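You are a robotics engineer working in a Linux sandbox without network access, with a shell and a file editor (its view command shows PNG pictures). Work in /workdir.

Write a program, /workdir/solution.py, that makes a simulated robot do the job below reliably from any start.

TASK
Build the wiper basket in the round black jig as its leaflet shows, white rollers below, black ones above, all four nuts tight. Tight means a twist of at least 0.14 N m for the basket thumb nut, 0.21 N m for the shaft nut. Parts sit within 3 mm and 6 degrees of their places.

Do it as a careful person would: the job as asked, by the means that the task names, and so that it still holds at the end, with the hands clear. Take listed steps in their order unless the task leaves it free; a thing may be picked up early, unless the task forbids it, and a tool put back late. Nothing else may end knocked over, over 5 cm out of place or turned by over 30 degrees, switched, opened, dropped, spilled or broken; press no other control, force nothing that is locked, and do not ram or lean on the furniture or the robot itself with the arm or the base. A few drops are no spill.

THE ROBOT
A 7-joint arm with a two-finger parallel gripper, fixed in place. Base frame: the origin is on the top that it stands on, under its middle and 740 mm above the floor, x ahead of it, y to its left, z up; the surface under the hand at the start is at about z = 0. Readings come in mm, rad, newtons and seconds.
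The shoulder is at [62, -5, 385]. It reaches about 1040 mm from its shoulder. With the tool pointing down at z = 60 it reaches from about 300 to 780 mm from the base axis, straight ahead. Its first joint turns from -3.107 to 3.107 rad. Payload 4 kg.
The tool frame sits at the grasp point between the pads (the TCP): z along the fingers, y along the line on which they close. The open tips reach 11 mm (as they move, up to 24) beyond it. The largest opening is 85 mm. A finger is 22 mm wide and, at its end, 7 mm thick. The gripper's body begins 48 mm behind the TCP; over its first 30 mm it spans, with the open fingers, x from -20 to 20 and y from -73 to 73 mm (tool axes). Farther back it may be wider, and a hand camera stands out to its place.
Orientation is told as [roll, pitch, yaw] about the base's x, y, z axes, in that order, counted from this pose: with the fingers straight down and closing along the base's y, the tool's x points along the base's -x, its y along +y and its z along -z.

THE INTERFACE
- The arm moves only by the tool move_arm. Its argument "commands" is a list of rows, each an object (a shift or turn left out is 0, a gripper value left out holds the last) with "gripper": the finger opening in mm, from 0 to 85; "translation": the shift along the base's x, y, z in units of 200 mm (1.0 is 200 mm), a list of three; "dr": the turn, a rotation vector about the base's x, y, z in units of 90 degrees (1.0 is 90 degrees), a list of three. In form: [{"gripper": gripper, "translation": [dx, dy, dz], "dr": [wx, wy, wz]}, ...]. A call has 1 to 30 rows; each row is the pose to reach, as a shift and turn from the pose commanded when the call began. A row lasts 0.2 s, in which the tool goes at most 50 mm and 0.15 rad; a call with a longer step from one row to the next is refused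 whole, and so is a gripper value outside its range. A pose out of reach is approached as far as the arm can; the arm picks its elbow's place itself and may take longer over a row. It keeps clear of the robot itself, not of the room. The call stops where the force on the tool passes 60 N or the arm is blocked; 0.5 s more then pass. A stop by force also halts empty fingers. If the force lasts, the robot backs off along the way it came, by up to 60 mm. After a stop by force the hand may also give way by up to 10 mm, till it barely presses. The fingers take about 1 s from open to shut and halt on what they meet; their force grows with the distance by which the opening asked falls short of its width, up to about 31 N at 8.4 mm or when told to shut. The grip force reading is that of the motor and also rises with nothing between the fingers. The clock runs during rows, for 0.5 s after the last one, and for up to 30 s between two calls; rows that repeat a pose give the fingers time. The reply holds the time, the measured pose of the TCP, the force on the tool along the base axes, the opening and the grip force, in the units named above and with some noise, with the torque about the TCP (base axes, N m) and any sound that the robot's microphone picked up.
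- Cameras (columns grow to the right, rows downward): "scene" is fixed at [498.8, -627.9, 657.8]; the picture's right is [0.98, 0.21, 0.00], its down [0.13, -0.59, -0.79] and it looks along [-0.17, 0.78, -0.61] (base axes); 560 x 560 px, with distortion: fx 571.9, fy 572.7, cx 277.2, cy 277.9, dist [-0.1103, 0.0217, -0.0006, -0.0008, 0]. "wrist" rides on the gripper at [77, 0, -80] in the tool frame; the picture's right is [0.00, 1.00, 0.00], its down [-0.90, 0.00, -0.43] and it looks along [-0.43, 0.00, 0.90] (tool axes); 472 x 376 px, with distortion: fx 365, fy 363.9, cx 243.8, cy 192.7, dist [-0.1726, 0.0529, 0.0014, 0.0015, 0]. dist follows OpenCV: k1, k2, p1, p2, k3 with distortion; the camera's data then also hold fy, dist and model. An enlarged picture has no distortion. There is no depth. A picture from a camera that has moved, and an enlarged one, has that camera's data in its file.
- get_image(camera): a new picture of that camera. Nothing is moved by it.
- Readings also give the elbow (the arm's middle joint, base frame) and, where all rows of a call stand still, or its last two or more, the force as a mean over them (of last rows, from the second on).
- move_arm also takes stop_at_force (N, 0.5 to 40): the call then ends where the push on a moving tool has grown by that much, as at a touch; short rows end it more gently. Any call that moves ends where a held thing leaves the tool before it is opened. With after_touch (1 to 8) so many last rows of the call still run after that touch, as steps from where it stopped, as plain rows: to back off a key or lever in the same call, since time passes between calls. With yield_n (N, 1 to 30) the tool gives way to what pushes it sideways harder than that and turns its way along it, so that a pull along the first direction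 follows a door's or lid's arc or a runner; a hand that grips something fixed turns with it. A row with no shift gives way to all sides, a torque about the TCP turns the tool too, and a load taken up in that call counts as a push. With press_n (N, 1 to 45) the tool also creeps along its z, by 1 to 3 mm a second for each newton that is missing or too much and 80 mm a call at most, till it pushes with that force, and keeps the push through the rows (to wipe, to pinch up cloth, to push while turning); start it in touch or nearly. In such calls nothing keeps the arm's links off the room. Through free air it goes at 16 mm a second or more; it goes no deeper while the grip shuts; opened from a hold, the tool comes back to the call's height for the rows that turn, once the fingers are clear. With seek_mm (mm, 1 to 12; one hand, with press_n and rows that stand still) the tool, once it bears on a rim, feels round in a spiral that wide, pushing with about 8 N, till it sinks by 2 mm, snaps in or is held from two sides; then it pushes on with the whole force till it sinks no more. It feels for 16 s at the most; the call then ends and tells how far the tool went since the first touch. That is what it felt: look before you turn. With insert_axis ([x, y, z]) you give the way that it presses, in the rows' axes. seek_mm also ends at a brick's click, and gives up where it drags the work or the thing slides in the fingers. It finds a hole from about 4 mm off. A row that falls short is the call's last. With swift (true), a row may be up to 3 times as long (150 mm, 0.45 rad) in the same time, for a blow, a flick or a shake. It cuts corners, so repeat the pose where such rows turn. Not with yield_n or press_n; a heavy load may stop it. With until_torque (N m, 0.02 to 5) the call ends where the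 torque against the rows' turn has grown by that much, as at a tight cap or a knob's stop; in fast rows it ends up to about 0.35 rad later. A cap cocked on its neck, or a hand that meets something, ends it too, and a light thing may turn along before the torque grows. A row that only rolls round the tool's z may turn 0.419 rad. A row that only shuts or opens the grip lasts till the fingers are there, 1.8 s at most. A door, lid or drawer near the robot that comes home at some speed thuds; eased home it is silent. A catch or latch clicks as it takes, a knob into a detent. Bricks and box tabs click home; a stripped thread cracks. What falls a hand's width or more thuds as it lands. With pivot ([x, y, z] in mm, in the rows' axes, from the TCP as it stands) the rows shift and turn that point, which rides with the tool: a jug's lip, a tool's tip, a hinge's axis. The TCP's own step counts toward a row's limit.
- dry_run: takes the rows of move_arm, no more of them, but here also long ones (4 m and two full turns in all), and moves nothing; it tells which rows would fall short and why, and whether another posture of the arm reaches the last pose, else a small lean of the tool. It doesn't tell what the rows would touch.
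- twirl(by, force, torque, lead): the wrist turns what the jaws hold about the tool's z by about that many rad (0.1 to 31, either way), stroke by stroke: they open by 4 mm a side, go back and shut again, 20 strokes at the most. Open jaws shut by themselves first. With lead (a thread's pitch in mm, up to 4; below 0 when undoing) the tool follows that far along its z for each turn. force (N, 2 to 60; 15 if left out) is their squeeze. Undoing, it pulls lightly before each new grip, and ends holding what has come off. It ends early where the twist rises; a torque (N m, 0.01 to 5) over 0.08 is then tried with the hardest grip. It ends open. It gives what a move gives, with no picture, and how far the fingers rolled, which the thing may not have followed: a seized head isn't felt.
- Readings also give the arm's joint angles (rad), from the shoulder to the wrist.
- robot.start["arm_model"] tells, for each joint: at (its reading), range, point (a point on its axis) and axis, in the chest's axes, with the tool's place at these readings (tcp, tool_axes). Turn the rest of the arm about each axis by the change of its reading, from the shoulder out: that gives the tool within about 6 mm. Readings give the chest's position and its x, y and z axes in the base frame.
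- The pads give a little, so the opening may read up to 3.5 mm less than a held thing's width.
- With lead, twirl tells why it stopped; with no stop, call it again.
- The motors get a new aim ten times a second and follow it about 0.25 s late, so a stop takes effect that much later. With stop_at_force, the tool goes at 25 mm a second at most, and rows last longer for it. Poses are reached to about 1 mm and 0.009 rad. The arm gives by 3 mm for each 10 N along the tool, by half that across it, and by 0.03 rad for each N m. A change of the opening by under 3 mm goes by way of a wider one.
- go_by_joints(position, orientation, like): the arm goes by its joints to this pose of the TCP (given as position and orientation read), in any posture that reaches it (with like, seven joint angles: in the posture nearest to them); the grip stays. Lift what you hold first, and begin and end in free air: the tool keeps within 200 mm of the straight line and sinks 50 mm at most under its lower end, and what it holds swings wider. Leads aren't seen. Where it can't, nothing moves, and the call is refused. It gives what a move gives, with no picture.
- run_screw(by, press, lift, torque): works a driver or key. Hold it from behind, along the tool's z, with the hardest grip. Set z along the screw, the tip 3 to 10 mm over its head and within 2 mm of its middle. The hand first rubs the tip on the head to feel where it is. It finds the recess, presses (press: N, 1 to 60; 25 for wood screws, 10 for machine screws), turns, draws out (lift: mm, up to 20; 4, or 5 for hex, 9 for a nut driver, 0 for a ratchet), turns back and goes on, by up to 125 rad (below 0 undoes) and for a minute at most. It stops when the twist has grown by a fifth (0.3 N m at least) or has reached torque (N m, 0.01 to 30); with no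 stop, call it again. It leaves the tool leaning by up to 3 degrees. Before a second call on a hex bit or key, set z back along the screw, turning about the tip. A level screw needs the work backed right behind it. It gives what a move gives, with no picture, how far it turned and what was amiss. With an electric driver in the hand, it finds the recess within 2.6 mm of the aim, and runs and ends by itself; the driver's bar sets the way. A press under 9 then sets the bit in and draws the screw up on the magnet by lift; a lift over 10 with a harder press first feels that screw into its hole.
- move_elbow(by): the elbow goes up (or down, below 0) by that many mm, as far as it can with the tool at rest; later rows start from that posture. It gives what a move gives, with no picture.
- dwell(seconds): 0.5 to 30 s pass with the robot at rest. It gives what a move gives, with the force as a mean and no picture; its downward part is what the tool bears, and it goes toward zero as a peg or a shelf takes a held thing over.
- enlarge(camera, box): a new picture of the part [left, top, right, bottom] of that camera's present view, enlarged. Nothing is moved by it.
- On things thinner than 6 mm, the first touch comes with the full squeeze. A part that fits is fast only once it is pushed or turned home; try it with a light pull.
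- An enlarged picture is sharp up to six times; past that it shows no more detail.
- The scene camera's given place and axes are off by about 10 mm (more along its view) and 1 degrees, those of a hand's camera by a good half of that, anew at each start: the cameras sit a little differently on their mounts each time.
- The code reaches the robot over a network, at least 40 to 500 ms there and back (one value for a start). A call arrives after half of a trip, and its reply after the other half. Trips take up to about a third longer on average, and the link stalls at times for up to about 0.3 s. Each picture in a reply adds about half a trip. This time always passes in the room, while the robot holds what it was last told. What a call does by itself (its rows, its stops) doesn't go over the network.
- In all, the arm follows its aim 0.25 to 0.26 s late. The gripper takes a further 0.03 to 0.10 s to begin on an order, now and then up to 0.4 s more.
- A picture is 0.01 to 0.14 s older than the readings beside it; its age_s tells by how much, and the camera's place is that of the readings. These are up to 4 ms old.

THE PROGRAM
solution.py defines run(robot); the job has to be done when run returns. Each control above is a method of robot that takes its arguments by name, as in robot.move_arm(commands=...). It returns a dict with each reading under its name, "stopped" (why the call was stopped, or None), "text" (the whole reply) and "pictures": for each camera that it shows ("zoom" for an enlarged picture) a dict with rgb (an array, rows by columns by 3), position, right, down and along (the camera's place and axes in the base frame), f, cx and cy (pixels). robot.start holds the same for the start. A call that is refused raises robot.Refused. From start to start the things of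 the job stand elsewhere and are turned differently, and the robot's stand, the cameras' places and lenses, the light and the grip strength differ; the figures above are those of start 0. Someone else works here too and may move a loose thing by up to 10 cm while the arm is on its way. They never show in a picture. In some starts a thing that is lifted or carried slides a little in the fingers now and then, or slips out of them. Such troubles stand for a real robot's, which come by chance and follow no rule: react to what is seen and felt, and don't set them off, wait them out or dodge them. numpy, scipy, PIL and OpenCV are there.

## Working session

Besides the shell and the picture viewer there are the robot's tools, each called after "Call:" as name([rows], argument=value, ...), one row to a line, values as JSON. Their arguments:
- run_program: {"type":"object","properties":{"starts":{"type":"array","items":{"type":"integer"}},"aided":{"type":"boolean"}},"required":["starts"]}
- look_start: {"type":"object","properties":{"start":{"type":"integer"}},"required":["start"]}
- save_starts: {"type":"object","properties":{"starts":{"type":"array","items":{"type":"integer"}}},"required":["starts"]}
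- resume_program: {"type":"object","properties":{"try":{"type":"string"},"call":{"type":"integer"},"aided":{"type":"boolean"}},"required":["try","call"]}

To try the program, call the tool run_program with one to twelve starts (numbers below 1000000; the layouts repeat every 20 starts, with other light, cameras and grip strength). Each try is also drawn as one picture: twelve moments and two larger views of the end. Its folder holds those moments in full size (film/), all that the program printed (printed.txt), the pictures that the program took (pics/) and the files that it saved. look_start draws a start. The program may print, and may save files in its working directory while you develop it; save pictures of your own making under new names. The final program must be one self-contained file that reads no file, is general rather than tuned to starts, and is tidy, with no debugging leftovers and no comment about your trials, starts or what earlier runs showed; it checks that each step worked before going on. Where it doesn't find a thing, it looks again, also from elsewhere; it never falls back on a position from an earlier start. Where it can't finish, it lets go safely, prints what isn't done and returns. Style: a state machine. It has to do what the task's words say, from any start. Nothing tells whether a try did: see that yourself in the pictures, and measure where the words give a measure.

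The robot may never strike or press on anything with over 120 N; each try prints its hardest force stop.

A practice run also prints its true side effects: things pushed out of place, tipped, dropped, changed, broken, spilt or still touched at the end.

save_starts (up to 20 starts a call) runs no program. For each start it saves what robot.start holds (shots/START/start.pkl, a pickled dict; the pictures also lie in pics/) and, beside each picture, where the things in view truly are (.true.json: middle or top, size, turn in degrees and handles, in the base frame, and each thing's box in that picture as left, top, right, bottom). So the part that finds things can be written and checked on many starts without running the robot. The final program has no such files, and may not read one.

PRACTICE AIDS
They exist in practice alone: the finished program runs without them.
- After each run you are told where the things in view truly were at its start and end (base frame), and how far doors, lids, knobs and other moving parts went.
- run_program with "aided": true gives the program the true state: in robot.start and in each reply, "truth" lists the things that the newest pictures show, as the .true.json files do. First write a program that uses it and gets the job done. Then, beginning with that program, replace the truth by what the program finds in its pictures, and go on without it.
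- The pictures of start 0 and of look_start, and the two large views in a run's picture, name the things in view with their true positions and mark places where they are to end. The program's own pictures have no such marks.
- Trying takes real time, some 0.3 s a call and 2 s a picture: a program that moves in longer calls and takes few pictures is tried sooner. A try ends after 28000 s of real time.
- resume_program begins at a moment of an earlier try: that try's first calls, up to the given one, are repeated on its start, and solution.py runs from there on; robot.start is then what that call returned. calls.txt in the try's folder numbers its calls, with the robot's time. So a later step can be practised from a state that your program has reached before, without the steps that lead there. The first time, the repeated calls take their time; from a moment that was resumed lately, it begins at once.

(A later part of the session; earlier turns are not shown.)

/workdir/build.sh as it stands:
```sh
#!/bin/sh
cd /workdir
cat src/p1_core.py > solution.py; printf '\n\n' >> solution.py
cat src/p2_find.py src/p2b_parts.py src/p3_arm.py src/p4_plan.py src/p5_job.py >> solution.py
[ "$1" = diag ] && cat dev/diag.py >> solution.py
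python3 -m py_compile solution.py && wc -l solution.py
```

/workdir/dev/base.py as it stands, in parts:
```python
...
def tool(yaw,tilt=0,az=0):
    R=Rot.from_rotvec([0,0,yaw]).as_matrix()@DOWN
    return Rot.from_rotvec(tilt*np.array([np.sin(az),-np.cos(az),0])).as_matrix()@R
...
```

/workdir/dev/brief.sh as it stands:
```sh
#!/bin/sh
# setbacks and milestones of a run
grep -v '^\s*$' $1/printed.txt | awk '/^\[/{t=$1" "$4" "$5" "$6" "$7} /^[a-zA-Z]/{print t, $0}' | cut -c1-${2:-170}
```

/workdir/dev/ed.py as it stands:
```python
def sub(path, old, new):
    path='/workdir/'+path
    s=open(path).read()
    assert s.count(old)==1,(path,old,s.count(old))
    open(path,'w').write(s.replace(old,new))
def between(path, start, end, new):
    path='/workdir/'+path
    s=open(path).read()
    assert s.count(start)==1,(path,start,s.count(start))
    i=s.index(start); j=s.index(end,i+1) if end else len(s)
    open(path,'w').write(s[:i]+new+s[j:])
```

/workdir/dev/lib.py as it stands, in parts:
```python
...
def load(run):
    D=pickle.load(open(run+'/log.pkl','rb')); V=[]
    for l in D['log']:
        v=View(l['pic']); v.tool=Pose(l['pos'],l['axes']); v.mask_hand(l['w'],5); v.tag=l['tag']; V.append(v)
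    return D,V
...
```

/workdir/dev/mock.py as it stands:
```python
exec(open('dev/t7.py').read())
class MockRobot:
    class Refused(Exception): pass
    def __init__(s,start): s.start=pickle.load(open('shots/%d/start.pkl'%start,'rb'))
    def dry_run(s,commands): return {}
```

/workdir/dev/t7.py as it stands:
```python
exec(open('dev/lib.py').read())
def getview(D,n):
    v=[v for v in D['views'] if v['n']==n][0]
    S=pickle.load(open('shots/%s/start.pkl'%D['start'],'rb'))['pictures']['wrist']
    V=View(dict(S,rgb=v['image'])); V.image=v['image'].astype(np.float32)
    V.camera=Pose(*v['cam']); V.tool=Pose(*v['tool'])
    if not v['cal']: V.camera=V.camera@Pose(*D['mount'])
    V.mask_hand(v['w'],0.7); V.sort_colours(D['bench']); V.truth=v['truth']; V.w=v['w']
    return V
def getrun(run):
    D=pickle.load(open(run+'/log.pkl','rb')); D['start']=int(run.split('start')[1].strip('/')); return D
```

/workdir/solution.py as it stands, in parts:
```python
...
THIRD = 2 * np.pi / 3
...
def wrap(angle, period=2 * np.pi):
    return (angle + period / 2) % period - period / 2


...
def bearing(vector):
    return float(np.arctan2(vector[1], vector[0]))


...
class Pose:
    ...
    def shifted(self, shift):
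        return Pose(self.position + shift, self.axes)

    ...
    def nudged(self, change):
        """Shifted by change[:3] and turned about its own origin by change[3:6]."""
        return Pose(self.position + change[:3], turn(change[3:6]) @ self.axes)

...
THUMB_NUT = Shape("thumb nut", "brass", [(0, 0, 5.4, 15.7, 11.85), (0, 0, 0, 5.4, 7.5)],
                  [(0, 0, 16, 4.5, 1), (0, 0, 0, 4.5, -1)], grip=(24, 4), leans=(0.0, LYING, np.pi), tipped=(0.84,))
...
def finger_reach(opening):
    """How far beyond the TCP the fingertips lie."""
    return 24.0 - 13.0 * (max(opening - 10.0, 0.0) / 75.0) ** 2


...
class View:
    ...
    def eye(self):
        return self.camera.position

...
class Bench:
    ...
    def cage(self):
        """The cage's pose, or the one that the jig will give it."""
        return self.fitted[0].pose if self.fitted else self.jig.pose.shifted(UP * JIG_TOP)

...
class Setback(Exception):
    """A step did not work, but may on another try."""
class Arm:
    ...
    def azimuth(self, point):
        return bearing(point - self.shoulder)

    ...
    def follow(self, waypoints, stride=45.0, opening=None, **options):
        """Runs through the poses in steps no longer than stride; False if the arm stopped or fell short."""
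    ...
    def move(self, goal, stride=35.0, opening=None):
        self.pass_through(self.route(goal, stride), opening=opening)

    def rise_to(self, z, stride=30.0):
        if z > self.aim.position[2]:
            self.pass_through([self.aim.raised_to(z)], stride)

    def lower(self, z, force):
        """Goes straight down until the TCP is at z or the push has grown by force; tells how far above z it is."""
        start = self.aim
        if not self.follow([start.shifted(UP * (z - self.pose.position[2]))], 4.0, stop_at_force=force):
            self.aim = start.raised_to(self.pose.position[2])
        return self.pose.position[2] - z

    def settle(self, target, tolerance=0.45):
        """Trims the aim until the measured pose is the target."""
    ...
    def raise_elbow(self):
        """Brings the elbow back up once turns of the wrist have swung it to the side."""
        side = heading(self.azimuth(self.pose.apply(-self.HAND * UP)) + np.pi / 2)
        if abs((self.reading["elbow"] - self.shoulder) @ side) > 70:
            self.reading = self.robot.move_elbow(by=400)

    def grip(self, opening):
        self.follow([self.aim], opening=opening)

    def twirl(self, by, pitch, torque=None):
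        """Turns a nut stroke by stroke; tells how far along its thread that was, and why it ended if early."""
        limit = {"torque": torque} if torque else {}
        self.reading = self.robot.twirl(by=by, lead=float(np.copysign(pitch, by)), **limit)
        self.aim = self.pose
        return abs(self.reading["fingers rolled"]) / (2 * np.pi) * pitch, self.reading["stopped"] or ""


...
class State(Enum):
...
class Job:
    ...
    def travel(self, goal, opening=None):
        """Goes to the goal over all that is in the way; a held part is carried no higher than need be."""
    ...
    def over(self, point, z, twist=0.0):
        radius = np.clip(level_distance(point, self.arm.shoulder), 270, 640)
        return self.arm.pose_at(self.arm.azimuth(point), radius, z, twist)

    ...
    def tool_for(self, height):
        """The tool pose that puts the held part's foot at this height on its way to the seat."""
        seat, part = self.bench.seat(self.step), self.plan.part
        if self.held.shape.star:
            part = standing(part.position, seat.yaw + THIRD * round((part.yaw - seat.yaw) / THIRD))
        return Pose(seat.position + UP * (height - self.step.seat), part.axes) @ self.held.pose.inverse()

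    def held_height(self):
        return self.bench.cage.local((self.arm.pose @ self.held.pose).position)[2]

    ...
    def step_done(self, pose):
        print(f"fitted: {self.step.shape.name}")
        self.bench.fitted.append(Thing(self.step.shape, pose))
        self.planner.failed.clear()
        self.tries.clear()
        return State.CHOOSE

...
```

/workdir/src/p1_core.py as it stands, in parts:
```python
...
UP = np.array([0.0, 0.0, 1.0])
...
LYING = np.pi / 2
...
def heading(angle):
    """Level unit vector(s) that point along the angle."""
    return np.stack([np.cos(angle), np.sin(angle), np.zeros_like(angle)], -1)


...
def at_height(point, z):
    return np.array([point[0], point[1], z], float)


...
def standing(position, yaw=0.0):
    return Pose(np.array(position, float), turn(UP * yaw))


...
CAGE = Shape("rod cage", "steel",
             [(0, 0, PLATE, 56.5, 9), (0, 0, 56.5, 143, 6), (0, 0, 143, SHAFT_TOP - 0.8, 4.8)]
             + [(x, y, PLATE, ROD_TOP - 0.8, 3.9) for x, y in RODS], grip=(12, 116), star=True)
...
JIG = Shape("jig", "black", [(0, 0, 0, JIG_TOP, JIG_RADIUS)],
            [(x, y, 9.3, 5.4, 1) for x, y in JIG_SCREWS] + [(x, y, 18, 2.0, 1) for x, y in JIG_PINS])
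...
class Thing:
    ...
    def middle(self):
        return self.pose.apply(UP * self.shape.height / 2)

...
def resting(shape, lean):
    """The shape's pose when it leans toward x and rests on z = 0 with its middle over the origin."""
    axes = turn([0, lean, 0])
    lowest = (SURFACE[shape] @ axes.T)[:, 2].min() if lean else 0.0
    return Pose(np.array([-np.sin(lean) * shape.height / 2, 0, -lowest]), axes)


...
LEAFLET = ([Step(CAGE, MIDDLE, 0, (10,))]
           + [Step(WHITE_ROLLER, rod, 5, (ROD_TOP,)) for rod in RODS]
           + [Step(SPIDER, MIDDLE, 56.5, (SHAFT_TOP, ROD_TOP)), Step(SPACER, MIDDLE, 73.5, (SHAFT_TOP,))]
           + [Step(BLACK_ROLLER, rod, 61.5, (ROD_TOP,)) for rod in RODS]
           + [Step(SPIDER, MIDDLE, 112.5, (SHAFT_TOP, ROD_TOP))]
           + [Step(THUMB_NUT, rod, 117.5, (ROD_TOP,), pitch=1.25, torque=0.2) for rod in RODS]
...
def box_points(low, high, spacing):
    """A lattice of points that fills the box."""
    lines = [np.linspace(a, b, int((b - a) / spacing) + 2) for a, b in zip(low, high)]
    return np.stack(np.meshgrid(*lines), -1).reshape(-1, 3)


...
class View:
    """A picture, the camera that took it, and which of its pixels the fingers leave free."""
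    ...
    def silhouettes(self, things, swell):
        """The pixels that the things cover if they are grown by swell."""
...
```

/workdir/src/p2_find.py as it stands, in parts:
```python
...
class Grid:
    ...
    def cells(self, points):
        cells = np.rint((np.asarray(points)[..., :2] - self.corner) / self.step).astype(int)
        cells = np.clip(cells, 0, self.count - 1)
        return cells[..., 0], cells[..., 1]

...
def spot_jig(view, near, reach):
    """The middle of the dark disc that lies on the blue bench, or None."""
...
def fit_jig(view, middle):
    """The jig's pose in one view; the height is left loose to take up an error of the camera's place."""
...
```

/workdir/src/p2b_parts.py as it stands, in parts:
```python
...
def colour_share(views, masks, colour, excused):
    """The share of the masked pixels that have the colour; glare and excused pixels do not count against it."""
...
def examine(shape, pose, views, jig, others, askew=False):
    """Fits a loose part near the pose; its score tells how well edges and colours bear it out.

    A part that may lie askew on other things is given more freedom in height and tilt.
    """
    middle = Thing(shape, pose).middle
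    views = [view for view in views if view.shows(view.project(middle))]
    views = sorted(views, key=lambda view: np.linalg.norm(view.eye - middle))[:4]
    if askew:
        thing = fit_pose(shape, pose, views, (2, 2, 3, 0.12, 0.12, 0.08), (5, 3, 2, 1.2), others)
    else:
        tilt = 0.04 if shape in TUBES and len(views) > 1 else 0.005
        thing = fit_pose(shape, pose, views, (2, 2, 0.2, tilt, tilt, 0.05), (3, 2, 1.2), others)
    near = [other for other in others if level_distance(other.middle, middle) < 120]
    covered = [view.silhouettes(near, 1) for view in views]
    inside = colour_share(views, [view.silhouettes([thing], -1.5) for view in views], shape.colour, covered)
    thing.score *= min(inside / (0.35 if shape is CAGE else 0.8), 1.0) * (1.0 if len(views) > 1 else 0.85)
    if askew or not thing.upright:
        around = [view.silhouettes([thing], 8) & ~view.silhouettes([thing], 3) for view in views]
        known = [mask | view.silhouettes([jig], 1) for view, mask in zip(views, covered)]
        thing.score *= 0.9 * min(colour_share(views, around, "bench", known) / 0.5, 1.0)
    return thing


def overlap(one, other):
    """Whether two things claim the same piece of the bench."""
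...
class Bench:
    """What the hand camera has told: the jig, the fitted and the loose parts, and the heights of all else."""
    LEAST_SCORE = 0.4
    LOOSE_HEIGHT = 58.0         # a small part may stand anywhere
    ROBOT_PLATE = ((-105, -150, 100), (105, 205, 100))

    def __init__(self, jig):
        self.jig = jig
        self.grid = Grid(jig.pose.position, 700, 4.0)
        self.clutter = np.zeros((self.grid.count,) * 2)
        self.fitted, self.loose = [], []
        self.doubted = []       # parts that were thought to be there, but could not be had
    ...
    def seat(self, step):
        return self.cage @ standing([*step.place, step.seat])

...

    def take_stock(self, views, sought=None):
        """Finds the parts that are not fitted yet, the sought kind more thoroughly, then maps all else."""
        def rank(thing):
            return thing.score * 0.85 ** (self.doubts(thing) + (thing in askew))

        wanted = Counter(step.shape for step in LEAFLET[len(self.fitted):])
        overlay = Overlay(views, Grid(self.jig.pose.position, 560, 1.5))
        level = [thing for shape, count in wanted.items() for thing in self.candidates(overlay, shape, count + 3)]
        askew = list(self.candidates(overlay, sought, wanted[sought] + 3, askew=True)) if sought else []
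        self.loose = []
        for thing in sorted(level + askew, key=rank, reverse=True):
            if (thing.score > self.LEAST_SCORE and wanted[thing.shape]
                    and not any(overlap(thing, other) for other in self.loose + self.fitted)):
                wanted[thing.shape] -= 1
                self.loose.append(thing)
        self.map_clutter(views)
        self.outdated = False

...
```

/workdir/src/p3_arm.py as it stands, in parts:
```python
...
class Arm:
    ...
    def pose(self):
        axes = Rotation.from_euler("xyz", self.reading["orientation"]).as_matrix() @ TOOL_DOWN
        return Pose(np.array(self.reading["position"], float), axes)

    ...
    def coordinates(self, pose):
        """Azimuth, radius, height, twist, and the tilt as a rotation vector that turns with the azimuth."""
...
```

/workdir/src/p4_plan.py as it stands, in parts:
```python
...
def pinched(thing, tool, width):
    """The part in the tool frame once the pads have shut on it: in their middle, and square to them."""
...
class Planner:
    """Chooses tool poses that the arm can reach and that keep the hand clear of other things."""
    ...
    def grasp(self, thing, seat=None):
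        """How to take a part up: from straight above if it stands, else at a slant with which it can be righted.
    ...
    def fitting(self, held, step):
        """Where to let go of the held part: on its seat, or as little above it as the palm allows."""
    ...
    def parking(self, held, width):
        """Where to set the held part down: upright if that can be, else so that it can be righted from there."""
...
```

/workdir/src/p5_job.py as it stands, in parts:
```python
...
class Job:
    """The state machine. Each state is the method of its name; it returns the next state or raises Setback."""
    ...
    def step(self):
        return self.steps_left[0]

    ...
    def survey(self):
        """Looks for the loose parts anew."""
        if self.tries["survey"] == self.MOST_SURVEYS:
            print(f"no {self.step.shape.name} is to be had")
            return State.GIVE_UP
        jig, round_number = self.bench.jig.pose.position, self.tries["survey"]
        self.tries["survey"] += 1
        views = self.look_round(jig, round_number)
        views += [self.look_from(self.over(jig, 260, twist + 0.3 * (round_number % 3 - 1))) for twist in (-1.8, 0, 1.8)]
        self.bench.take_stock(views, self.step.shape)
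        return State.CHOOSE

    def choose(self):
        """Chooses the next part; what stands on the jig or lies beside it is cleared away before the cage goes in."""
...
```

View /workdir/pics/a.png

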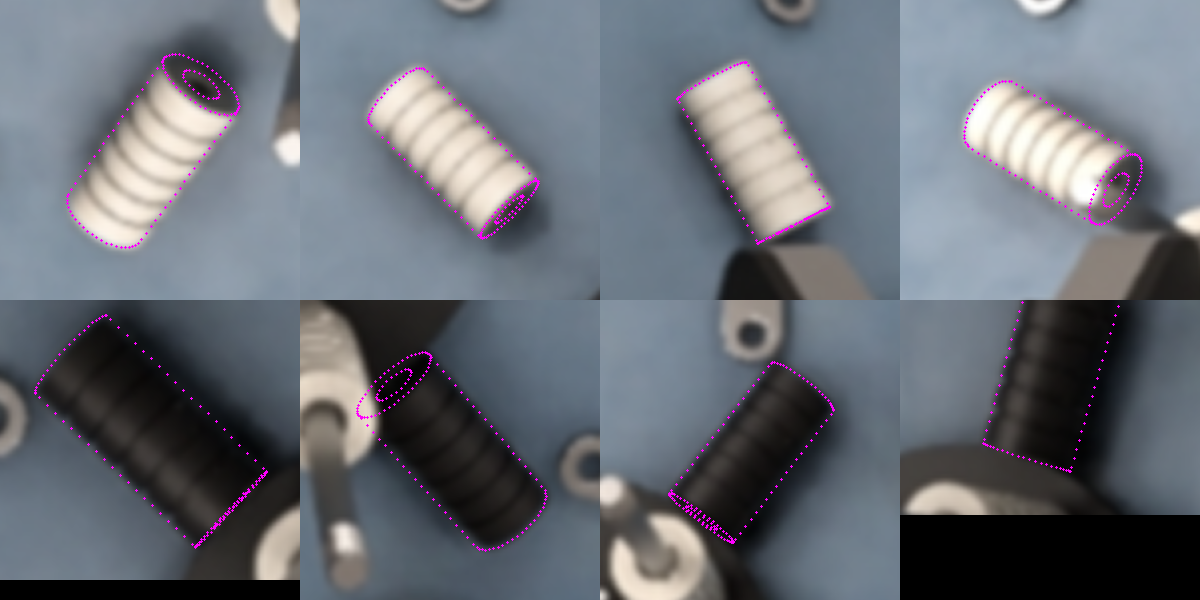

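```bash
cd /workdir; cat > /tmp/e4.py <<'EOF'
exec(open('/workdir/dev/ed.py').read())
P='src/p2b_parts.py'
between(P,"    if askew or not thing.upright:","    return thing\n\n\ndef overlap",'''    around = [view.silhouettes([thing], 8) & ~view.silhouettes([thing], 3) for view in views]
    known = [mask | view.silhouettes([jig], 1) for view, mask in zip(views, covered)]
    in_the_open = min(colour_share(views, around, "bench", known) / 0.5, 1.0)
    thing.score *= 0.75 + 0.25 * in_the_open if thing.upright else 0.95 * in_the_open
''')
sub(P,"""    def take_stock(self, views, sought=None):""","""    def take_stock(self, views, least_score=0.45, sought=None):""")
sub(P,"""thing.score > self.LEAST_SCORE and""","""thing.score > least_score and""")
sub(P,"""    LEAST_SCORE = 0.4
""","")
sub('src/p5_job.py',"""self.bench.take_stock(views, self.step.shape)""","""self.bench.take_stock(views, max(0.42 - 0.03 * round_number, 0.3), self.step.shape)""")
EOF
python3 /tmp/e4.py; ./build.sh; ls shots/0 shots/0/pics; python3 -c "
import json,glob
print(json.load(open(glob.glob('/workdir/shots/1/pics/*scene.true.json')[0])))" | cut -c1-1500; nproc
```

```text
1680 solution.py
shots/0:
pics
start.pkl

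shots/0/pics:
000_scene.json
000_scene.png
000_scene.true.json
000_wrist.json
000_wrist.png
000_wrist.true.json
{'time_s': 0.0, 'things': [{'name': 'rod cage', 'centre': [794.0, 239.0, 77.0], 'size': [101.0, 90.0, 155.0], 'yaw': -157.0, 'tilt': 0, 'foot_top_z': [0.0, 155.0], 'box': [111, 293, 170, 376]}, {'name': 'steel spider', 'centre': [675.0, 352.0, 9.0], 'size': [101.0, 90.0, 17.0], 'yaw': 12.0, 'tilt': 0, 'foot_top_z': [0.0, 17.0], 'box': [168, 371, 221, 414]}, {'name': 'steel spider', 'centre': [719.0, 121.0, 9.0], 'size': [101.0, 90.0, 17.0], 'yaw': -141.0, 'tilt': 0, 'foot_top_z': [0.0, 17.0], 'box': [166, 297, 211, 332]}, {'name': 'white wiper roller', 'centre': [328.0, -110.0, 25.0], 'size': [24.0, 24.0, 50.0], 'yaw': -51.0, 'tilt': 0, 'foot_top_z': [0.0, 50.0], 'box': [344, 218, 355, 241]}, {'name': 'white wiper roller', 'centre': [576.0, 171.0, 33.0], 'size': [24.0, 24.0, 50.0], 'yaw': -61.0, 'tilt': 0, 'foot_top_z': [8.0, 58.0], 'box': [242, 300, 254, 326]}, {'name': 'white wiper roller', 'centre': [263.0, 183.0, 25.0], 'size': [24.0, 24.0, 50.0], 'yaw': -52.0, 'tilt': 0, 'foot_top_z': [0.0, 50.0], 'box': [393, 301, 408, 326]}, {'name': 'black wiper roller', 'centre': [497.0, 130.0, 33.0], 'size': [24.0, 24.0, 50.0], 'yaw': -162.0, 'tilt': 0, 'foot_top_z': [8.0, 58.0], 'box': [280, 286, 292, 311]}, {'name': 'black wiper roller', 'centre': [625.0, 116.0, 12.0], 'size': [24.0, 24.0, 50.0], 'yaw': -119.0, 'tilt': 90, 'foot_top_z': [-3.0, 26.0], 'box': [211, 295, 237, 312]}, {'name': 'black wiper roller', 'centre': [430.0, 1.0, 25.0], 'size': [24.0, 24.0, 50.0], 'yaw': 82.0, 
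2
```

```bash
cd /workdir; cat > dev/t12.py <<'EOF'
exec(open('dev/mock.py').read())
def truth_of(start):
    T={}
    for f in glob.glob('shots/%d/pics/*.true.json'%start):
        for t in json.load(open(f))['things']: T[(t['name'],tuple(t['centre']))]=t
    return list(T.values())
def things_of(T):
    out=[]
    for t in T:
        s=NAMES.get(t['name'])
        if s is None: continue
        c=np.array(t['centre'],float); yaw=np.radians(t['yaw'])
        if t['tilt']>60: out.append(Thing(s,standing(at_height(c,c[2]-12),yaw+np.pi/2)@resting(s,LYING))); continue
        if s.star: yaw+=np.pi/2; c=c-12*heading(yaw)
        out.append(Thing(s,standing(c-UP*s.height/2,yaw)))
    return out
def desc(job,p):
    c=job.arm.coordinates(p.tool); return 'r%.0f tw%.1f tilt%.2f c%.0f%s'%(c[1],c[3],np.pi-p.tool.lean,p.cost,' room9' if p.room==9 else '')
def sim(start,verbose=False):
    T=truth_of(start); job=Job(MockRobot(start)); S=job.robot.start
    v=View(S['pictures']['scene']); mid=spot_jig(v,job.arm.shoulder+250*heading(0.0),650)
    jig=fit_jig(v,mid); jig=Thing(JIG,standing(at_height(jig.pose.position,0),jig.pose.yaw))
    b=job.bench=Bench(jig); job.planner=pl=Planner(job.arm,b); b.loose=things_of(T)
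    plate=box_points(*b.ROBOT_PLATE,3); np.maximum.at(b.clutter,b.grid.cells(plate),plate[:,2])
    miss=Counter(s.shape for s in LEAFLET)-Counter(t.shape for t in b.loose)
    for s,n in miss.items():
        for k in range(n): b.loose.append(Thing(s,standing([350,-350+60*len(b.loose)%300,0])))
    print('== start',start,'jig',jig.pose.position.round(),'missing',[s.name for s in miss]); picks=0
    while job.steps_left and picks<40:
        job.tries.clear(); st=job.choose(); t=job.target; step=job.step; picks+=1
        p=pl.grasp(t,None if job.park or step.pitch else b.seat(step).position)
        if p is None: print('  NO GRASP',t.shape.name,t.middle); return
        held=pinched(t,p.tool,p.width); b.loose.remove(t); job.arm.reading=dict(job.arm.reading,position=p.tool.position); job.arm.aim=p.tool
        slant=np.pi-held.pose.lean
        q=pl.fitting(held,step) if (slant<(0.05 if step.pitch else 0.4) or t.shape is CAGE) and not job.park else None
        if q:
            b.fitted.append(Thing(t.shape,b.seat(step)))
            if verbose or p.cost>20 or q.cost>50 or (step.pitch and q.cost): print('  ',t.shape.name,desc(job,p),'-> fit',desc(job,q))
        else:
            q=pl.parking(held,p.width)
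            if q is None: print('  NO PARK',t.shape.name,t.middle); return
            b.loose.append(Thing(t.shape,q.part))
            if not(job.park and p.cost<5): print('  ',t.shape.name,t.middle.round(),desc(job,p),'-> park',desc(job,q),'lean %.1f'%q.part.lean,'clearing' if job.park else '')
    print('   picks',picks)
if __name__=='__main__':
    for s in sys.argv[1:]: sim(int(s))
EOF
(OMP_NUM_THREADS=1 python3 dev/t12.py 0 1 2 3 4 5 6 7 8 9 > /tmp/o1 2>&1 & OMP_NUM_THREADS=1 python3 dev/t12.py 10 11 12 13 14 15 16 17 18 19 > /tmp/o2 2>&1; wait); cat /tmp/o1 /tmp/o2
```

```text
== start 0 jig [338.  56.   0.] missing []
   white roller r371 tw0.0 tilt0.12 c24 -> fit r244 tw-0.0 tilt0.12 c44
   spider r179 tw0.0 tilt0.36 c36 -> fit r288 tw-0.4 tilt0.36 c68
   black roller r354 tw0.0 tilt0.12 c24 -> fit r244 tw-0.3 tilt0.12 c0
   thumb nut [333. 132.   8.] r305 tw1.2 tilt0.36 c36 -> park r342 tw-0.1 tilt0.36 c-46 lean 0.0 
   shaft nut [281. -77.  13.] r236 tw0.0 tilt0.12 c24 -> park r322 tw-0.3 tilt0.12 c-42 lean 0.0 
   picks 17
== start 1 jig [548. 139.   0.] missing []
   black roller [625. 116.  12.] r568 tw-0.7 tilt0.78 c11 -> park r506 tw-0.8 tilt0.79 c-34 lean 0.0 clearing
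   rod cage r767 tw-0.4 tilt0.24 c31 -> fit r503 tw0.0 tilt0.24 c0
   spider r664 tw0.0 tilt0.00 c4 -> fit r507 tw0.0 tilt0.00 c60
   thumb nut [510.  71.   8.] r452 tw-2.3 tilt0.36 c36 -> park r430 tw-0.0 tilt0.36 c-47 lean 0.0 
   picks 19
== start 2 jig [293. 508.   0.] missing []
   black roller [271. 399.  12.] r443 tw0.2 tilt0.60 c271 room9 -> park r439 tw1.3 tilt0.60 c436 lean 1.6 clearing
   white roller [307. 396.  12.] r473 tw0.8 tilt0.60 c20 -> park r464 tw1.4 tilt0.97 c-43 lean 0.0 clearing
   rod cage r825 tw0.4 tilt0.48 c44 -> fit r552 tw-0.3 tilt0.48 c0
   spider r677 tw0.0 tilt0.00 c4 -> fit r559 tw-0.1 tilt0.00 c60
   spacer tube r243 tw0.0 tilt0.12 c24 -> fit r561 tw0.2 tilt0.12 c0
   black roller [373. 312.  12.] r439 tw1.3 tilt0.78 c11 -> park r444 tw-0.7 tilt0.79 c-54 lean 0.0 
   picks 18
== start 3 jig [442. 118.   0.] missing []
   white roller [198.  -3.  25.] r145 tw0.0 tilt0.48 c42 -> park r330 tw0.1 tilt0.48 c-27 lean 0.0 
   spider r579 tw0.0 tilt0.00 c3 -> fit r399 tw-0.0 tilt0.00 c60
   shaft nut [334.  81.  13.] r285 tw0.8 tilt0.12 c24 -> park r328 tw0.1 tilt0.12 c-38 lean 0.0 
   picks 19
== start 4 jig [630. 226.   0.] missing []
   rod cage r906 tw0.2 tilt0.72 c56 -> fit r603 tw-0.3 tilt0.72 c0
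   spider r756 tw0.2 tilt0.24 c31 -> fit r609 tw-0.1 tilt0.24 c40
   spider r750 tw0.0 tilt0.12 c26 -> fit r611 tw0.0 tilt0.12 c0
   thumb nut [534. 197.   8.] r511 tw-0.8 tilt0.24 c30 -> park r474 tw0.4 tilt0.24 c-49 lean 0.0 
   picks 17
== start 5 jig [542. 157.   0.] missing []
   rod cage r833 tw-0.4 tilt0.48 c44 -> fit r499 tw0.1 tilt0.48 c0
   spider r646 tw-0.2 tilt0.00 c4 -> fit r507 tw-0.1 tilt0.00 c60
   thumb nut [468. 132.   8.] r420 tw0.2 tilt0.60 c48 -> park r367 tw0.8 tilt0.60 c-47 lean 0.0 
   picks 16
== start 6 jig [ 423. -264.    0.] missing []
   white roller [ 413. -165.   12.] r387 tw-1.3 tilt0.78 c11 -> park r348 tw0.4 tilt0.79 c-43 lean 0.0 clearing
   rod cage r737 tw0.0 tilt0.12 c25 -> fit r447 tw0.0 tilt0.12 c0
   spider r622 tw0.0 tilt0.00 c4 -> fit r449 tw0.2 tilt0.00 c60
   spacer tube r245 tw0.0 tilt0.12 c24 -> fit r451 tw-0.1 tilt0.12 c0
   thumb nut [  49. -227.    8.] r229 tw0.0 tilt0.12 c24 -> park r330 tw0.0 tilt0.12 c-40 lean 0.0 
   picks 18
== start 7 jig [291. 502.   0.] missing []
   white roller [176. 460.  12.] r468 tw-0.9 tilt0.78 c11 -> park r457 tw1.7 tilt0.79 c-53 lean 0.0 clearing
   rod cage r842 tw-0.2 tilt0.48 c43 -> fit r548 tw0.9 tilt0.48 c0
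   spider r636 tw0.2 tilt0.00 c5 -> fit r553 tw-1.0 tilt0.00 c60
   picks 17
== start 8 jig [534. 138.   0.] missing []
   rod cage r767 tw0.2 tilt0.24 c30 -> fit r492 tw-1.1 tilt0.24 c0
   spider r643 tw0.0 tilt0.00 c4 -> fit r494 tw0.0 tilt0.00 c60
   thumb nut [435.  85.   8.] r383 tw-0.2 tilt0.12 c24 -> park r355 tw0.5 tilt0.12 c-49 lean 0.0 
   spreader dish r527 tw-0.6 tilt0.24 c30 -> fit r496 tw1.0 tilt0.24 c0
   picks 17
== start 9 jig [464. 152.   0.] missing []
   rod cage r745 tw-0.4 tilt0.24 c30 -> fit r427 tw-0.1 tilt0.24 c0
   white roller r235 tw0.0 tilt0.12 c24 -> fit r385 tw0.4 tilt0.12 c44
   spider r541 tw0.2 tilt0.00 c4 -> fit r431 tw-0.2 tilt0.00 c60
   picks 17
== start 10 jig [545. 156.   0.] missing []
   rod cage r826 tw-0.4 tilt0.48 c42 -> fit r502 tw-0.1 tilt0.48 c0
   spider r547 tw-0.2 tilt0.00 c3 -> fit r510 tw-0.1 tilt0.00 c60
   thumb nut [521.  78.   8.] r467 tw-2.1 tilt0.12 c24 -> park r459 tw-0.0 tilt0.12 c-47 lean 0.0 
   picks 18
== start 11 jig [539. 160.   0.] missing []
   rod cage r810 tw0.2 tilt0.36 c37 -> fit r502 tw-1.0 tilt0.36 c0
   spider r575 tw0.8 tilt0.36 c36 -> fit r508 tw1.0 tilt0.36 c36
   spacer tube r251 tw0.0 tilt0.12 c24 -> fit r506 tw0.2 tilt0.12 c0
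   black roller r248 tw0.0 tilt0.12 c24 -> fit r458 tw-0.1 tilt0.12 c0
   thumb nut [628.  96.   8.] r578 tw0.0 tilt0.12 c24 -> park r616 tw0.1 tilt0.12 c-49 lean 0.0 
   picks 17
== start 12 jig [472. 194.   0.] missing []
   white roller [446. 283.  12.] r478 tw1.5 tilt0.78 c11 -> park r472 tw0.0 tilt0.79 c-45 lean 0.0 clearing
   rod cage r742 tw0.2 tilt0.12 c25 -> fit r454 tw-0.3 tilt0.12 c0
   spider r574 tw-0.4 tilt0.00 c4 -> fit r456 tw-0.3 tilt0.00 c60
   spreader dish r460 tw-1.0 tilt0.12 c24 -> fit r457 tw0.8 tilt0.12 c0
   shaft nut [280. -13.  13.] r224 tw0.0 tilt0.24 c30 -> park r328 tw0.0 tilt0.24 c-40 lean 0.0 
   picks 18
== start 13 jig [511. 225.   0.] missing []
   white roller [523. 135.  12.] r488 tw-2.1 tilt0.78 c11 -> park r450 tw-0.3 tilt0.79 c-37 lean 0.0 clearing
   rod cage r846 tw0.2 tilt0.48 c45 -> fit r498 tw-0.4 tilt0.48 c0
   spider r586 tw-0.2 tilt0.00 c3 -> fit r504 tw-0.2 tilt0.00 c60
   spider r734 tw0.0 tilt0.12 c24 -> fit r503 tw0.8 tilt0.12 c0
   picks 16
== start 14 jig [479.  82.   0.] missing []
   rod cage r746 tw0.0 tilt0.12 c25 -> fit r424 tw0.0 tilt0.12 c0
   spider r384 tw0.0 tilt0.00 c3 -> fit r426 tw0.0 tilt0.00 c60
   black roller r199 tw0.0 tilt0.24 c30 -> fit r382 tw0.1 tilt0.24 c0
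   black roller r175 tw0.0 tilt0.36 c36 -> fit r460 tw-0.4 tilt0.36 c0
   thumb nut [536. -11.   8.] r479 tw-0.4 tilt0.24 c30 -> park r503 tw0.1 tilt0.24 c-51 lean 0.0 
   thumb nut [ 166. -103.    8.] r153 tw0.2 tilt0.36 c36 -> park r329 tw-0.0 tilt0.36 c-30 lean 0.0 
   picks 18
== start 15 jig [276. 395.   0.] missing []
   rod cage r815 tw0.2 tilt0.36 c37 -> fit r445 tw-0.1 tilt0.36 c0
   spider r602 tw-0.4 tilt0.00 c3 -> fit r451 tw-1.0 tilt0.00 c60
   black roller r248 tw0.0 tilt0.12 c24 -> fit r478 tw0.2 tilt0.12 c0
   thumb nut [289. 316.   8.] r388 tw-2.3 tilt0.24 c30 -> park r388 tw0.0 tilt0.24 c-46 lean 0.0 
   picks 16
== start 16 jig [530. 195.   0.] missing []
   white roller [490. 107.  12.] r449 tw-2.1 tilt0.78 c11 -> park r491 tw-0.5 tilt0.79 c-34 lean 0.0 clearing
   rod cage r832 tw-0.4 tilt0.48 c42 -> fit r502 tw-0.1 tilt0.48 c0
   spider r609 tw-0.6 tilt0.00 c3 -> fit r509 tw1.0 tilt0.00 c60
   black roller r251 tw0.0 tilt0.12 c24 -> fit r463 tw0.1 tilt0.12 c0
   black roller r212 tw0.0 tilt0.24 c30 -> fit r533 tw-0.3 tilt0.24 c0
   thumb nut [512. 287.   8.] r538 tw0.8 tilt0.24 c30 -> park r568 tw0.1 tilt0.24 c-48 lean 0.0 
   spreader dish r739 tw0.0 tilt0.12 c24 -> fit r508 tw-0.1 tilt0.12 c0
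   picks 18
== start 17 jig [612. 218.   0.] missing []
   rod cage r865 tw0.0 tilt0.60 c50 -> fit r587 tw0.8 tilt0.60 c0
   spider r728 tw-0.2 tilt0.12 c25 -> fit r592 tw-0.1 tilt0.12 c44
   spider r798 tw0.4 tilt0.36 c36 -> fit r590 tw1.0 tilt0.36 c0
   thumb nut [621. 134.   8.] r577 tw-1.7 tilt0.24 c30 -> park r501 tw-0.2 tilt0.24 c-43 lean 0.0 
   picks 17
== start 18 jig [497. 234.   0.] missing []
   white roller [496.  92.  12.] r454 tw0.8 tilt0.78 c39 -> park r441 tw1.4 tilt0.79 c-38 lean 0.0 clearing
   rod cage r748 tw0.4 tilt0.24 c30 -> fit r492 tw-0.2 tilt0.24 c0
   spider r623 tw-0.4 tilt0.00 c3 -> fit r496 tw-0.3 tilt0.00 c60
   thumb nut [282.  76.   8.] r237 tw0.0 tilt0.12 c24 -> park r322 tw-0.1 tilt0.12 c-42 lean 0.0 
   shaft nut [233.  61.  13.] r187 tw0.0 tilt0.24 c30 -> park r324 tw-0.1 tilt0.24 c-35 lean 0.0 
   picks 19
== start 19 jig [468. 166.   0.] missing []
   rod cage r747 tw0.0 tilt0.24 c30 -> fit r437 tw-0.1 tilt0.24 c0
   spider r582 tw0.4 tilt0.00 c3 -> fit r440 tw0.9 tilt0.00 c60
   black roller r237 tw0.0 tilt0.12 c24 -> fit r464 tw-0.3 tilt0.12 c0
   thumb nut [219. 109.   8.] r196 tw0.0 tilt0.24 c30 -> park r328 tw0.1 tilt0.24 c-35 lean 0.0 
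   shaft nut [395. 216.  13.] r397 tw2.1 tilt0.24 c30 -> park r388 tw0.1 tilt0.24 c-48 lean 0.0 
   picks 17
```

```bash
cd /workdir; cat > dev/diag.py <<'EOF'


import pickle, time, sys, traceback
np.set_printoptions(precision=2,suppress=True,linewidth=200)
class Spy:
    def __init__(s,robot): s.r=robot; s.start=robot.start; s.Refused=robot.Refused; s.n=0; s.pics=0; s.truth=robot.start.get('truth'); s.t=0; s.maxf=0
    def __getattr__(s,name):
        def f(**kw):
            r=getattr(s.r,name)(**kw); s.n+=1
            if name=='get_image': s.pics+=1; s.truth=r.get('truth')
            s.t=r.get('time',s.t)
            if name=='dry_run':
                if r.get('would fall short'): print('      dry',str(r['would fall short'])[-150:])
            elif name=='move_elbow': print('      elbow',r['elbow'],r['joint angles'],r['position'],r['stopped'])
            elif name=='twirl': print('      twirl',r['fingers rolled'],r['position'],r['contact_force'],r['wrist_torque'],r['grip_width'],r['stopped'],[l for l in r['text'].split('\n') if 'sound' in l])
            elif name=='move_arm' and ('stop_at_force' in kw or r['stopped'] or 'sound' in r['text'] or 'reach' in r['text'] or np.linalg.norm(r['contact_force'])>8):
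                extra=[l for l in r['text'].split('\n') if 'sound' in l or 'reach' in l]
                print('      move',kw.get('stop_at_force'),r['position'],r['contact_force'],r['grip_width'],(r['stopped'] or '')[:50],extra)
            return r
        return f
def run(robot):
    spy=Spy(robot); job=Job(spy); t0=time.time(); views=[]; marks=[]; stocks=[]
    start=min(STARTS,key=lambda k:np.linalg.norm(np.array(STARTS[k])-robot.start['position'][:2]))
    mode=dict(DEFAULT)
    if np.linalg.norm(np.array(STARTS[start])-robot.start['position'][:2])<0.6: mode.update(MODES.get(start,{}))
    print('mode',start,mode); drops=dict(mode.get('drops',{}))
    look=job.eye.look
    def look2():
        v=look(); views.append(dict(n=spy.pics,call=spy.n,image=v.image.astype(np.uint8),cam=(v.camera.position,v.camera.axes),cal=job.eye.mount is not None,tool=(v.tool.position,v.tool.axes),w=job.arm.opening,truth=spy.truth)); return v
    job.eye.look=look2
    if mode.get('quick'):
        def tighten():
            arm,step,job.held=job.arm,job.step,None
            if 'nothing' in arm.twirl(3,step.pitch)[1]:
                arm.grip(job.width+14); return State.CONFIRM
            arm.grip(job.width+14); arm.rise_to(arm.pose.position[2]+70,15.0); arm.move(job.over(arm.pose.position,arm.aim.position[2])); arm.raise_elbow()
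            return job.step_done(job.bench.seat(step).shifted(UP*6.5))
        job.tighten=tighten
    align=job.align
    def align2():
        k=len(job.bench.fitted)
        if k in drops:
            r,a=drops.pop(k); arm=job.arm; goal=job.tool_for(job.step.gates[0]+45); c=job.bench.cage
            part=(goal@job.held.pose).position; goal=goal.shifted(at_height(c.position+r*heading(c.yaw+a)-part,0))
            job.travel(goal.shifted(30*heading(c.yaw+a+1.0)))
            arm.follow([goal,goal.shifted(-20*heading(c.yaw+a+1.0))],10.0,opening=job.width+12); arm.grip(0)
            raise Setback('dropped on purpose')
        return align()
    job.align=align2
    choose=job.choose
    def choose2():
        return State.WITHDRAW if len(job.bench.fitted)>=mode.get('stop',99) else choose()
    job.choose=choose2
    def truth_near(t):
        T=[x for x in (spy.truth or []) if t.shape.name.split()[-1] in x['name'] and t.shape.name.split()[0] in x['name']]
        return min(([x['centre'],x['tilt']] for x in T),key=lambda x:np.linalg.norm(x[0]-t.middle),default='')
    def wrapstate(name):
        f=getattr(job,name)
        def g():
            print(f'[{spy.t:.0f}s real {time.time()-t0:.0f} call {spy.n} pic {spy.pics}] {name}')
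            try: r=f()
            except ValueError: traceback.print_exc(file=sys.stdout); raise
            if name in('locate_jig','survey') and job.bench:
                print('   ',' | '.join('%s %.2f %s%s'%(x.shape.name[:7],x.score,x.middle.round().astype(int),' lean%.2f'%x.pose.lean if x.pose.lean>.06 else '') for x in job.bench.loose[::-1]))
                stocks.append(dict(pic=spy.pics,clutter=job.bench.clutter.astype(np.uint16),loose=[(x.shape.name,x.pose.position,x.pose.axes,x.score) for x in job.bench.loose],fitted=[(x.shape.name,x.pose.position,x.pose.axes) for x in job.bench.fitted]))
            if name=='choose' and job.target is not None and r is State.APPROACH: print('   ',job.target.shape.name,job.target.middle,'lean %.2f'%job.target.pose.lean,'clearing' if job.park else '')
            if name in('approach','judge_grip','set_down') and job.plan: 
                c=job.arm.coordinates(job.plan.tool); print('    plan r %.0f z %.1f twist %.2f tilt %.2f %.2f cost %.0f w %.0f+%.0f'%(c[1],c[2],c[3],c[4],c[5],job.plan.cost,job.plan.width,job.plan.room),'lean %.2f'%job.plan.part.lean if name=='set_down' else '',truth_near(job.target) if name=='approach' else '')
            if name in('grasp','recover','align','insert') and job.held: print('    held',job.held.pose.position,'axis',job.held.pose.axes[:,2]*100,'%.2f'%job.held.score,'w',job.arm.opening,'h %.1f'%(job.held_height()-job.step.gates[0]) if name=='insert' else '')
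            if name=='align' and job.bench.fitted: c=job.bench.fitted[0]; print('    cage',(c.pose.position-job.bench.jig.pose.position)[:2],'%.3f %.2f'%(wrap(c.pose.yaw-job.bench.jig.pose.yaw,THIRD),c.score))
            marks.append((name,spy.pics,spy.n))
            return r
        setattr(job,name,g)
    for st in State:
        if st is not State.DONE: wrapstate(st.name.lower())
    global examine
    ex=examine
    def ex2(shape,pose,vs,*a):
        t=ex(shape,pose,vs,*a)
        if len(vs)==1 and sys._getframe(1).f_code.co_name=='look_closely': print('    examine %.2f'%t.score,t.pose.position-pose.position)
        return t
    examine=ex2
    def audit():
        arm,bench=job.arm,job.bench
        for step in [x for x in LEAFLET if x.pitch]:
            seat=bench.seat(step); w,tips=step.shape.grip
            out=bearing(seat.position-bench.cage.position) if step.shape is THUMB_NUT else arm.azimuth(seat.position)
            tw=wrap(out-arm.azimuth(seat.position),np.pi)
            tool=job.over(seat.position,seat.position[2]+tips+finger_reach(w)+1,tw)
            job.travel(tool.shifted(UP*45),w+10); arm.lower(tool.position[2],6); arm.settle(tool); arm.grip(0)
            y0=arm.pose.yaw; row=[]
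            for k in range(14):
                arm.follow([arm.aim.nudged(np.r_[0,0,0,0,0,-0.012])]*3)
                tq=arm.reading['wrist_torque'][2]; row.append('%.3f:%.2f'%(wrap(arm.pose.yaw-y0),tq))
                if abs(tq)>step.torque*1.25: break
            print('audit',step.shape.name,arm.opening,' '.join(row))
            arm.grip(w+10); arm.rise_to(arm.pose.position[2]+50,12)
    try:
        job.run()
        if mode.get('audit') and not job.steps_left: audit()
    finally:
        print('\n'*3000)
        m=job.eye.mount
        pickle.dump(dict(views=views,marks=marks,stocks=stocks,mount=m and (m.position,m.axes),bench=job.eye.bench_colour,jig=job.bench and (job.bench.jig.pose.position,job.bench.jig.pose.axes),truth=robot.start.get('truth')),open('log.pkl','wb'))
EOF
python3 - <<'EOF'
import pickle
S={s:pickle.load(open('/workdir/shots/%d/start.pkl'%s,'rb'))['position'][:2] for s in range(20)}
open('/workdir/dev/starts.py','w').write('STARTS=%r\n'%S)
EOF
cat > dev/modes.py <<'EOF'
DEFAULT=dict(quick=True)
MODES={4:dict(drops={2:(70,1.0),7:(30,1.0),11:(40,3.1),14:(10,0)})}
EOF
sed -i 's#cat dev/diag.py >> solution.py#cat dev/diag.py dev/starts.py dev/modes.py >> solution.py#' build.sh; ./build.sh diag
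```

```text
1787 solution.py
```

Call:
run_program(starts=[2,4], aided=true)

```text
start 2: the program ran to its end; ended at 904 s after 480 calls; force stops 0; side effects: none; picture: runs/017_start2/film.png
truly, at the start (base frame, mm): rod cage middle [346.0, 770.0, 77.0], turned -167.0 degrees; steel spider middle [208.0, 623.0, 9.0], turned 137.0 degrees; steel spider middle [402.0, 591.0, 9.0], turned 31.0 degrees; white wiper roller middle [307.0, 396.0, 12.0], turned -165.0 degrees; white wiper roller middle [249.0, 355.0, 25.0], turned -42.0 degrees; white wiper roller middle [221.0, 199.0, 25.0], turned -119.0 degrees; black wiper roller middle [290.0, 292.0, 25.0], turned 56.0 degrees; black wiper roller middle [271.0, 399.0, 12.0], turned -17.0 degrees; black wiper roller middle [120.0, 351.0, 25.0], turned -37.0 degrees; spacer tube middle [171.0, 214.0, 19.0], turned -2.0 degrees; spreader dish middle [417.0, 464.0, 7.0], turned -82.0 degrees; basket thumb nut middle [467.0, 353.0, 8.0], turned 19.0 degrees; basket thumb nut middle [395.0, 175.0, 8.0], turned -172.0 degrees; basket thumb nut middle [163.0, 469.0, 8.0], turned 24.0 degrees; shaft nut middle [412.0, 393.0, 13.0], turned -22.0 degrees
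truly, at the end (base frame, mm): rod cage middle [264.0, 491.0, 85.0], turned 149.0 degrees; steel spider middle [264.0, 490.0, 73.0], turned 149.0 degrees; steel spider middle [264.0, 511.0, 129.0], turned 29.0 degrees; white wiper roller middle [246.0, 459.0, 38.0], turned -62.0 degrees; white wiper roller middle [319.0, 500.0, 38.0], turned -64.0 degrees; white wiper roller middle [247.0, 543.0, 38.0], turned -65.0 degrees; black wiper roller middle [247.0, 543.0, 94.0], turned 105.0 degrees; black wiper roller middle [318.0, 500.0, 94.0], turned 127.0 degrees; black wiper roller middle [246.0, 460.0, 94.0], turned -45.0 degrees; spacer tube middle [271.0, 501.0, 101.0], turned 62.0 degrees; spreader dish middle [270.0, 501.0, 144.0], turned -86.0 degrees; basket thumb nut middle [246.0, 542.0, 140.0], turned 171.0 degrees; basket thumb nut middle [246.0, 459.0, 140.0], turned 18.0 degrees; basket thumb nut middle [318.0, 500.0, 140.0], turned 81.0 degrees; shaft nut middle [270.0, 501.0, 173.0], turned 169.0 degrees; roller peg stand middle [380.0, 285.0, 11.0], turned -90.0 degrees

start 4: the program ran to its end; ended at 2189 s after 1017 calls; force stops 0; side effects: none; picture: runs/017_start4/film.png
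truly, at the start (base frame, mm): rod cage middle [916.0, 332.0, 77.0], turned 11.0 degrees; steel spider middle [693.0, 383.0, 9.0], turned 114.0 degrees; steel spider middle [773.0, 226.0, 9.0], turned 122.0 degrees; white wiper roller middle [663.0, 66.0, 25.0], turned 87.0 degrees; white wiper roller middle [363.0, -31.0, 25.0], turned -30.0 degrees; white wiper roller middle [623.0, 229.0, 33.0], turned -5.0 degrees; black wiper roller middle [527.0, 324.0, 25.0], turned -112.0 degrees; black wiper roller middle [352.0, 226.0, 25.0], turned -98.0 degrees; black wiper roller middle [467.0, 263.0, 25.0], turned -98.0 degrees; spacer tube middle [508.0, 99.0, 19.0], turned -41.0 degrees; spreader dish middle [721.0, 123.0, 7.0], turned 116.0 degrees; basket thumb nut middle [503.0, -107.0, 8.0], turned 105.0 degrees; basket thumb nut middle [437.0, 50.0, 8.0], turned 156.0 degrees; basket thumb nut middle [534.0, 197.0, 8.0], turned -44.0 degrees; shaft nut middle [603.0, 337.0, 13.0], turned -139.0 degrees; spare seal tin middle [559.0, -177.0, 11.0], turned -121.0 degrees
truly, at the end (base frame, mm): rod cage middle [619.0, 245.0, 85.0], turned -15.0 degrees; steel spider middle [605.0, 231.0, 129.0], turned 105.0 degrees; steel spider middle [604.0, 231.0, 73.0], turned 106.0 degrees; white wiper roller middle [570.0, 222.0, 38.0], turned -18.0 degrees; white wiper roller middle [627.0, 280.0, 38.0], turned -49.0 degrees; white wiper roller middle [649.0, 200.0, 38.0], turned -45.0 degrees; black wiper roller middle [650.0, 201.0, 94.0], turned -147.0 degrees; black wiper roller middle [629.0, 281.0, 94.0], turned -89.0 degrees; black wiper roller middle [570.0, 222.0, 94.0], turned 122.0 degrees; spacer tube middle [616.0, 234.0, 101.0], turned 2.0 degrees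; spreader dish middle [616.0, 234.0, 144.0], turned 118.0 degrees; basket thumb nut middle [569.0, 222.0, 140.0], turned -159.0 degrees; basket thumb nut middle [628.0, 280.0, 140.0], turned 34.0 degrees; basket thumb nut middle [649.0, 200.0, 140.0], turned 98.0 degrees; shaft nut middle [616.0, 234.0, 173.0], turned 178.0 degrees; roller peg stand middle [541.0, 4.0, 11.0], turned -135.0 degrees
```

```bash
cd /workdir; dev/brief.sh runs/017_start2; echo; dev/brief.sh runs/017_start4
```

```text
 mode 2 {'quick': True}
[35s call 28 pic 13] approach: the black roller cannot be gripped where it is
[224s call 104 pic 34] fitted: rod cage
[260s call 125 pic 39] fitted: white roller
[299s call 145 pic 44] fitted: white roller
[368s call 187 pic 52] fitted: white roller
[402s call 208 pic 57] fitted: spider
[412s call 216 pic 60] grasp: the fingers shut to 0 mm, not on the spacer tube
[524s call 263 pic 75] fitted: spacer tube
[557s call 283 pic 80] fitted: black roller
[597s call 309 pic 85] fitted: black roller
[631s call 331 pic 90] fitted: black roller
[664s call 353 pic 95] fitted: spider
[697s call 376 pic 101] fitted: thumb nut
[773s call 413 pic 108] fitted: thumb nut
[815s call 433 pic 112] fitted: thumb nut
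[860s call 455 pic 115] fitted: spreader dish
[884s call 474 pic 121] fitted: shaft nut
[902s call 479 pic 121] The basket is built and all four nuts are tight.

 mode 4 {'quick': True, 'drops': {2: (70, 1.0), 7: (30, 1.0), 11: (40, 3.1), 14: (10, 0)}}
[100s call 50 pic 17] grasp: the arm did not get there (out of reach)
[132s call 70 pic 20] fitted: rod cage
[173s call 95 pic 25] fitted: white roller
[192s call 109 pic 29] align: dropped on purpose
[202s call 112 pic 29] the white roller has fallen
[310s call 156 pic 44] fitted: white roller
[411s call 217 pic 55] fitted: white roller
[421s call 225 pic 58] grasp: the fingers shut to 0 mm, not on the spider
[535s call 273 pic 73] fitted: spider
[570s call 294 pic 78] fitted: spacer tube
[605s call 317 pic 83] fitted: black roller
[625s call 332 pic 87] align: dropped on purpose
[634s call 335 pic 87] the black roller has fallen
[740s call 382 pic 102] fitted: black roller
[800s call 413 pic 109] set_down: the arm did not get there (stopped in row 9: the held thing left the tool; the commanded pose is now the measured one)
[803s call 415 pic 109] the black roller has fallen
[935s call 477 pic 127] fitted: black roller
[967s call 499 pic 132] fitted: spider
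[1034s call 528 pic 139] judge_grip: the thumb nut has slipped out of the fingers
[1034s call 528 pic 139] the thumb nut has fallen
[1134s call 575 pic 155] fitted: thumb nut
[1175s call 589 pic 157] align: dropped on purpose
[1183s call 592 pic 157] the thumb nut has fallen
[1320s call 653 pic 176] fitted: thumb nut
[1362s call 674 pic 180] fitted: thumb nut
[1406s call 696 pic 183] fitted: spreader dish
[1458s call 727 pic 190] align: dropped on purpose
[1465s call 730 pic 190] the shaft nut has fallen
[1665s call 810 pic 226] approach: the shaft nut is not where it was
[1870s call 873 pic 254] grasp: the fingers shut to 0 mm, not on the shaft nut
[2169s call 1011 pic 294] fitted: shaft nut
[2187s call 1016 pic 294] The basket is built and all four nuts are tight.
```

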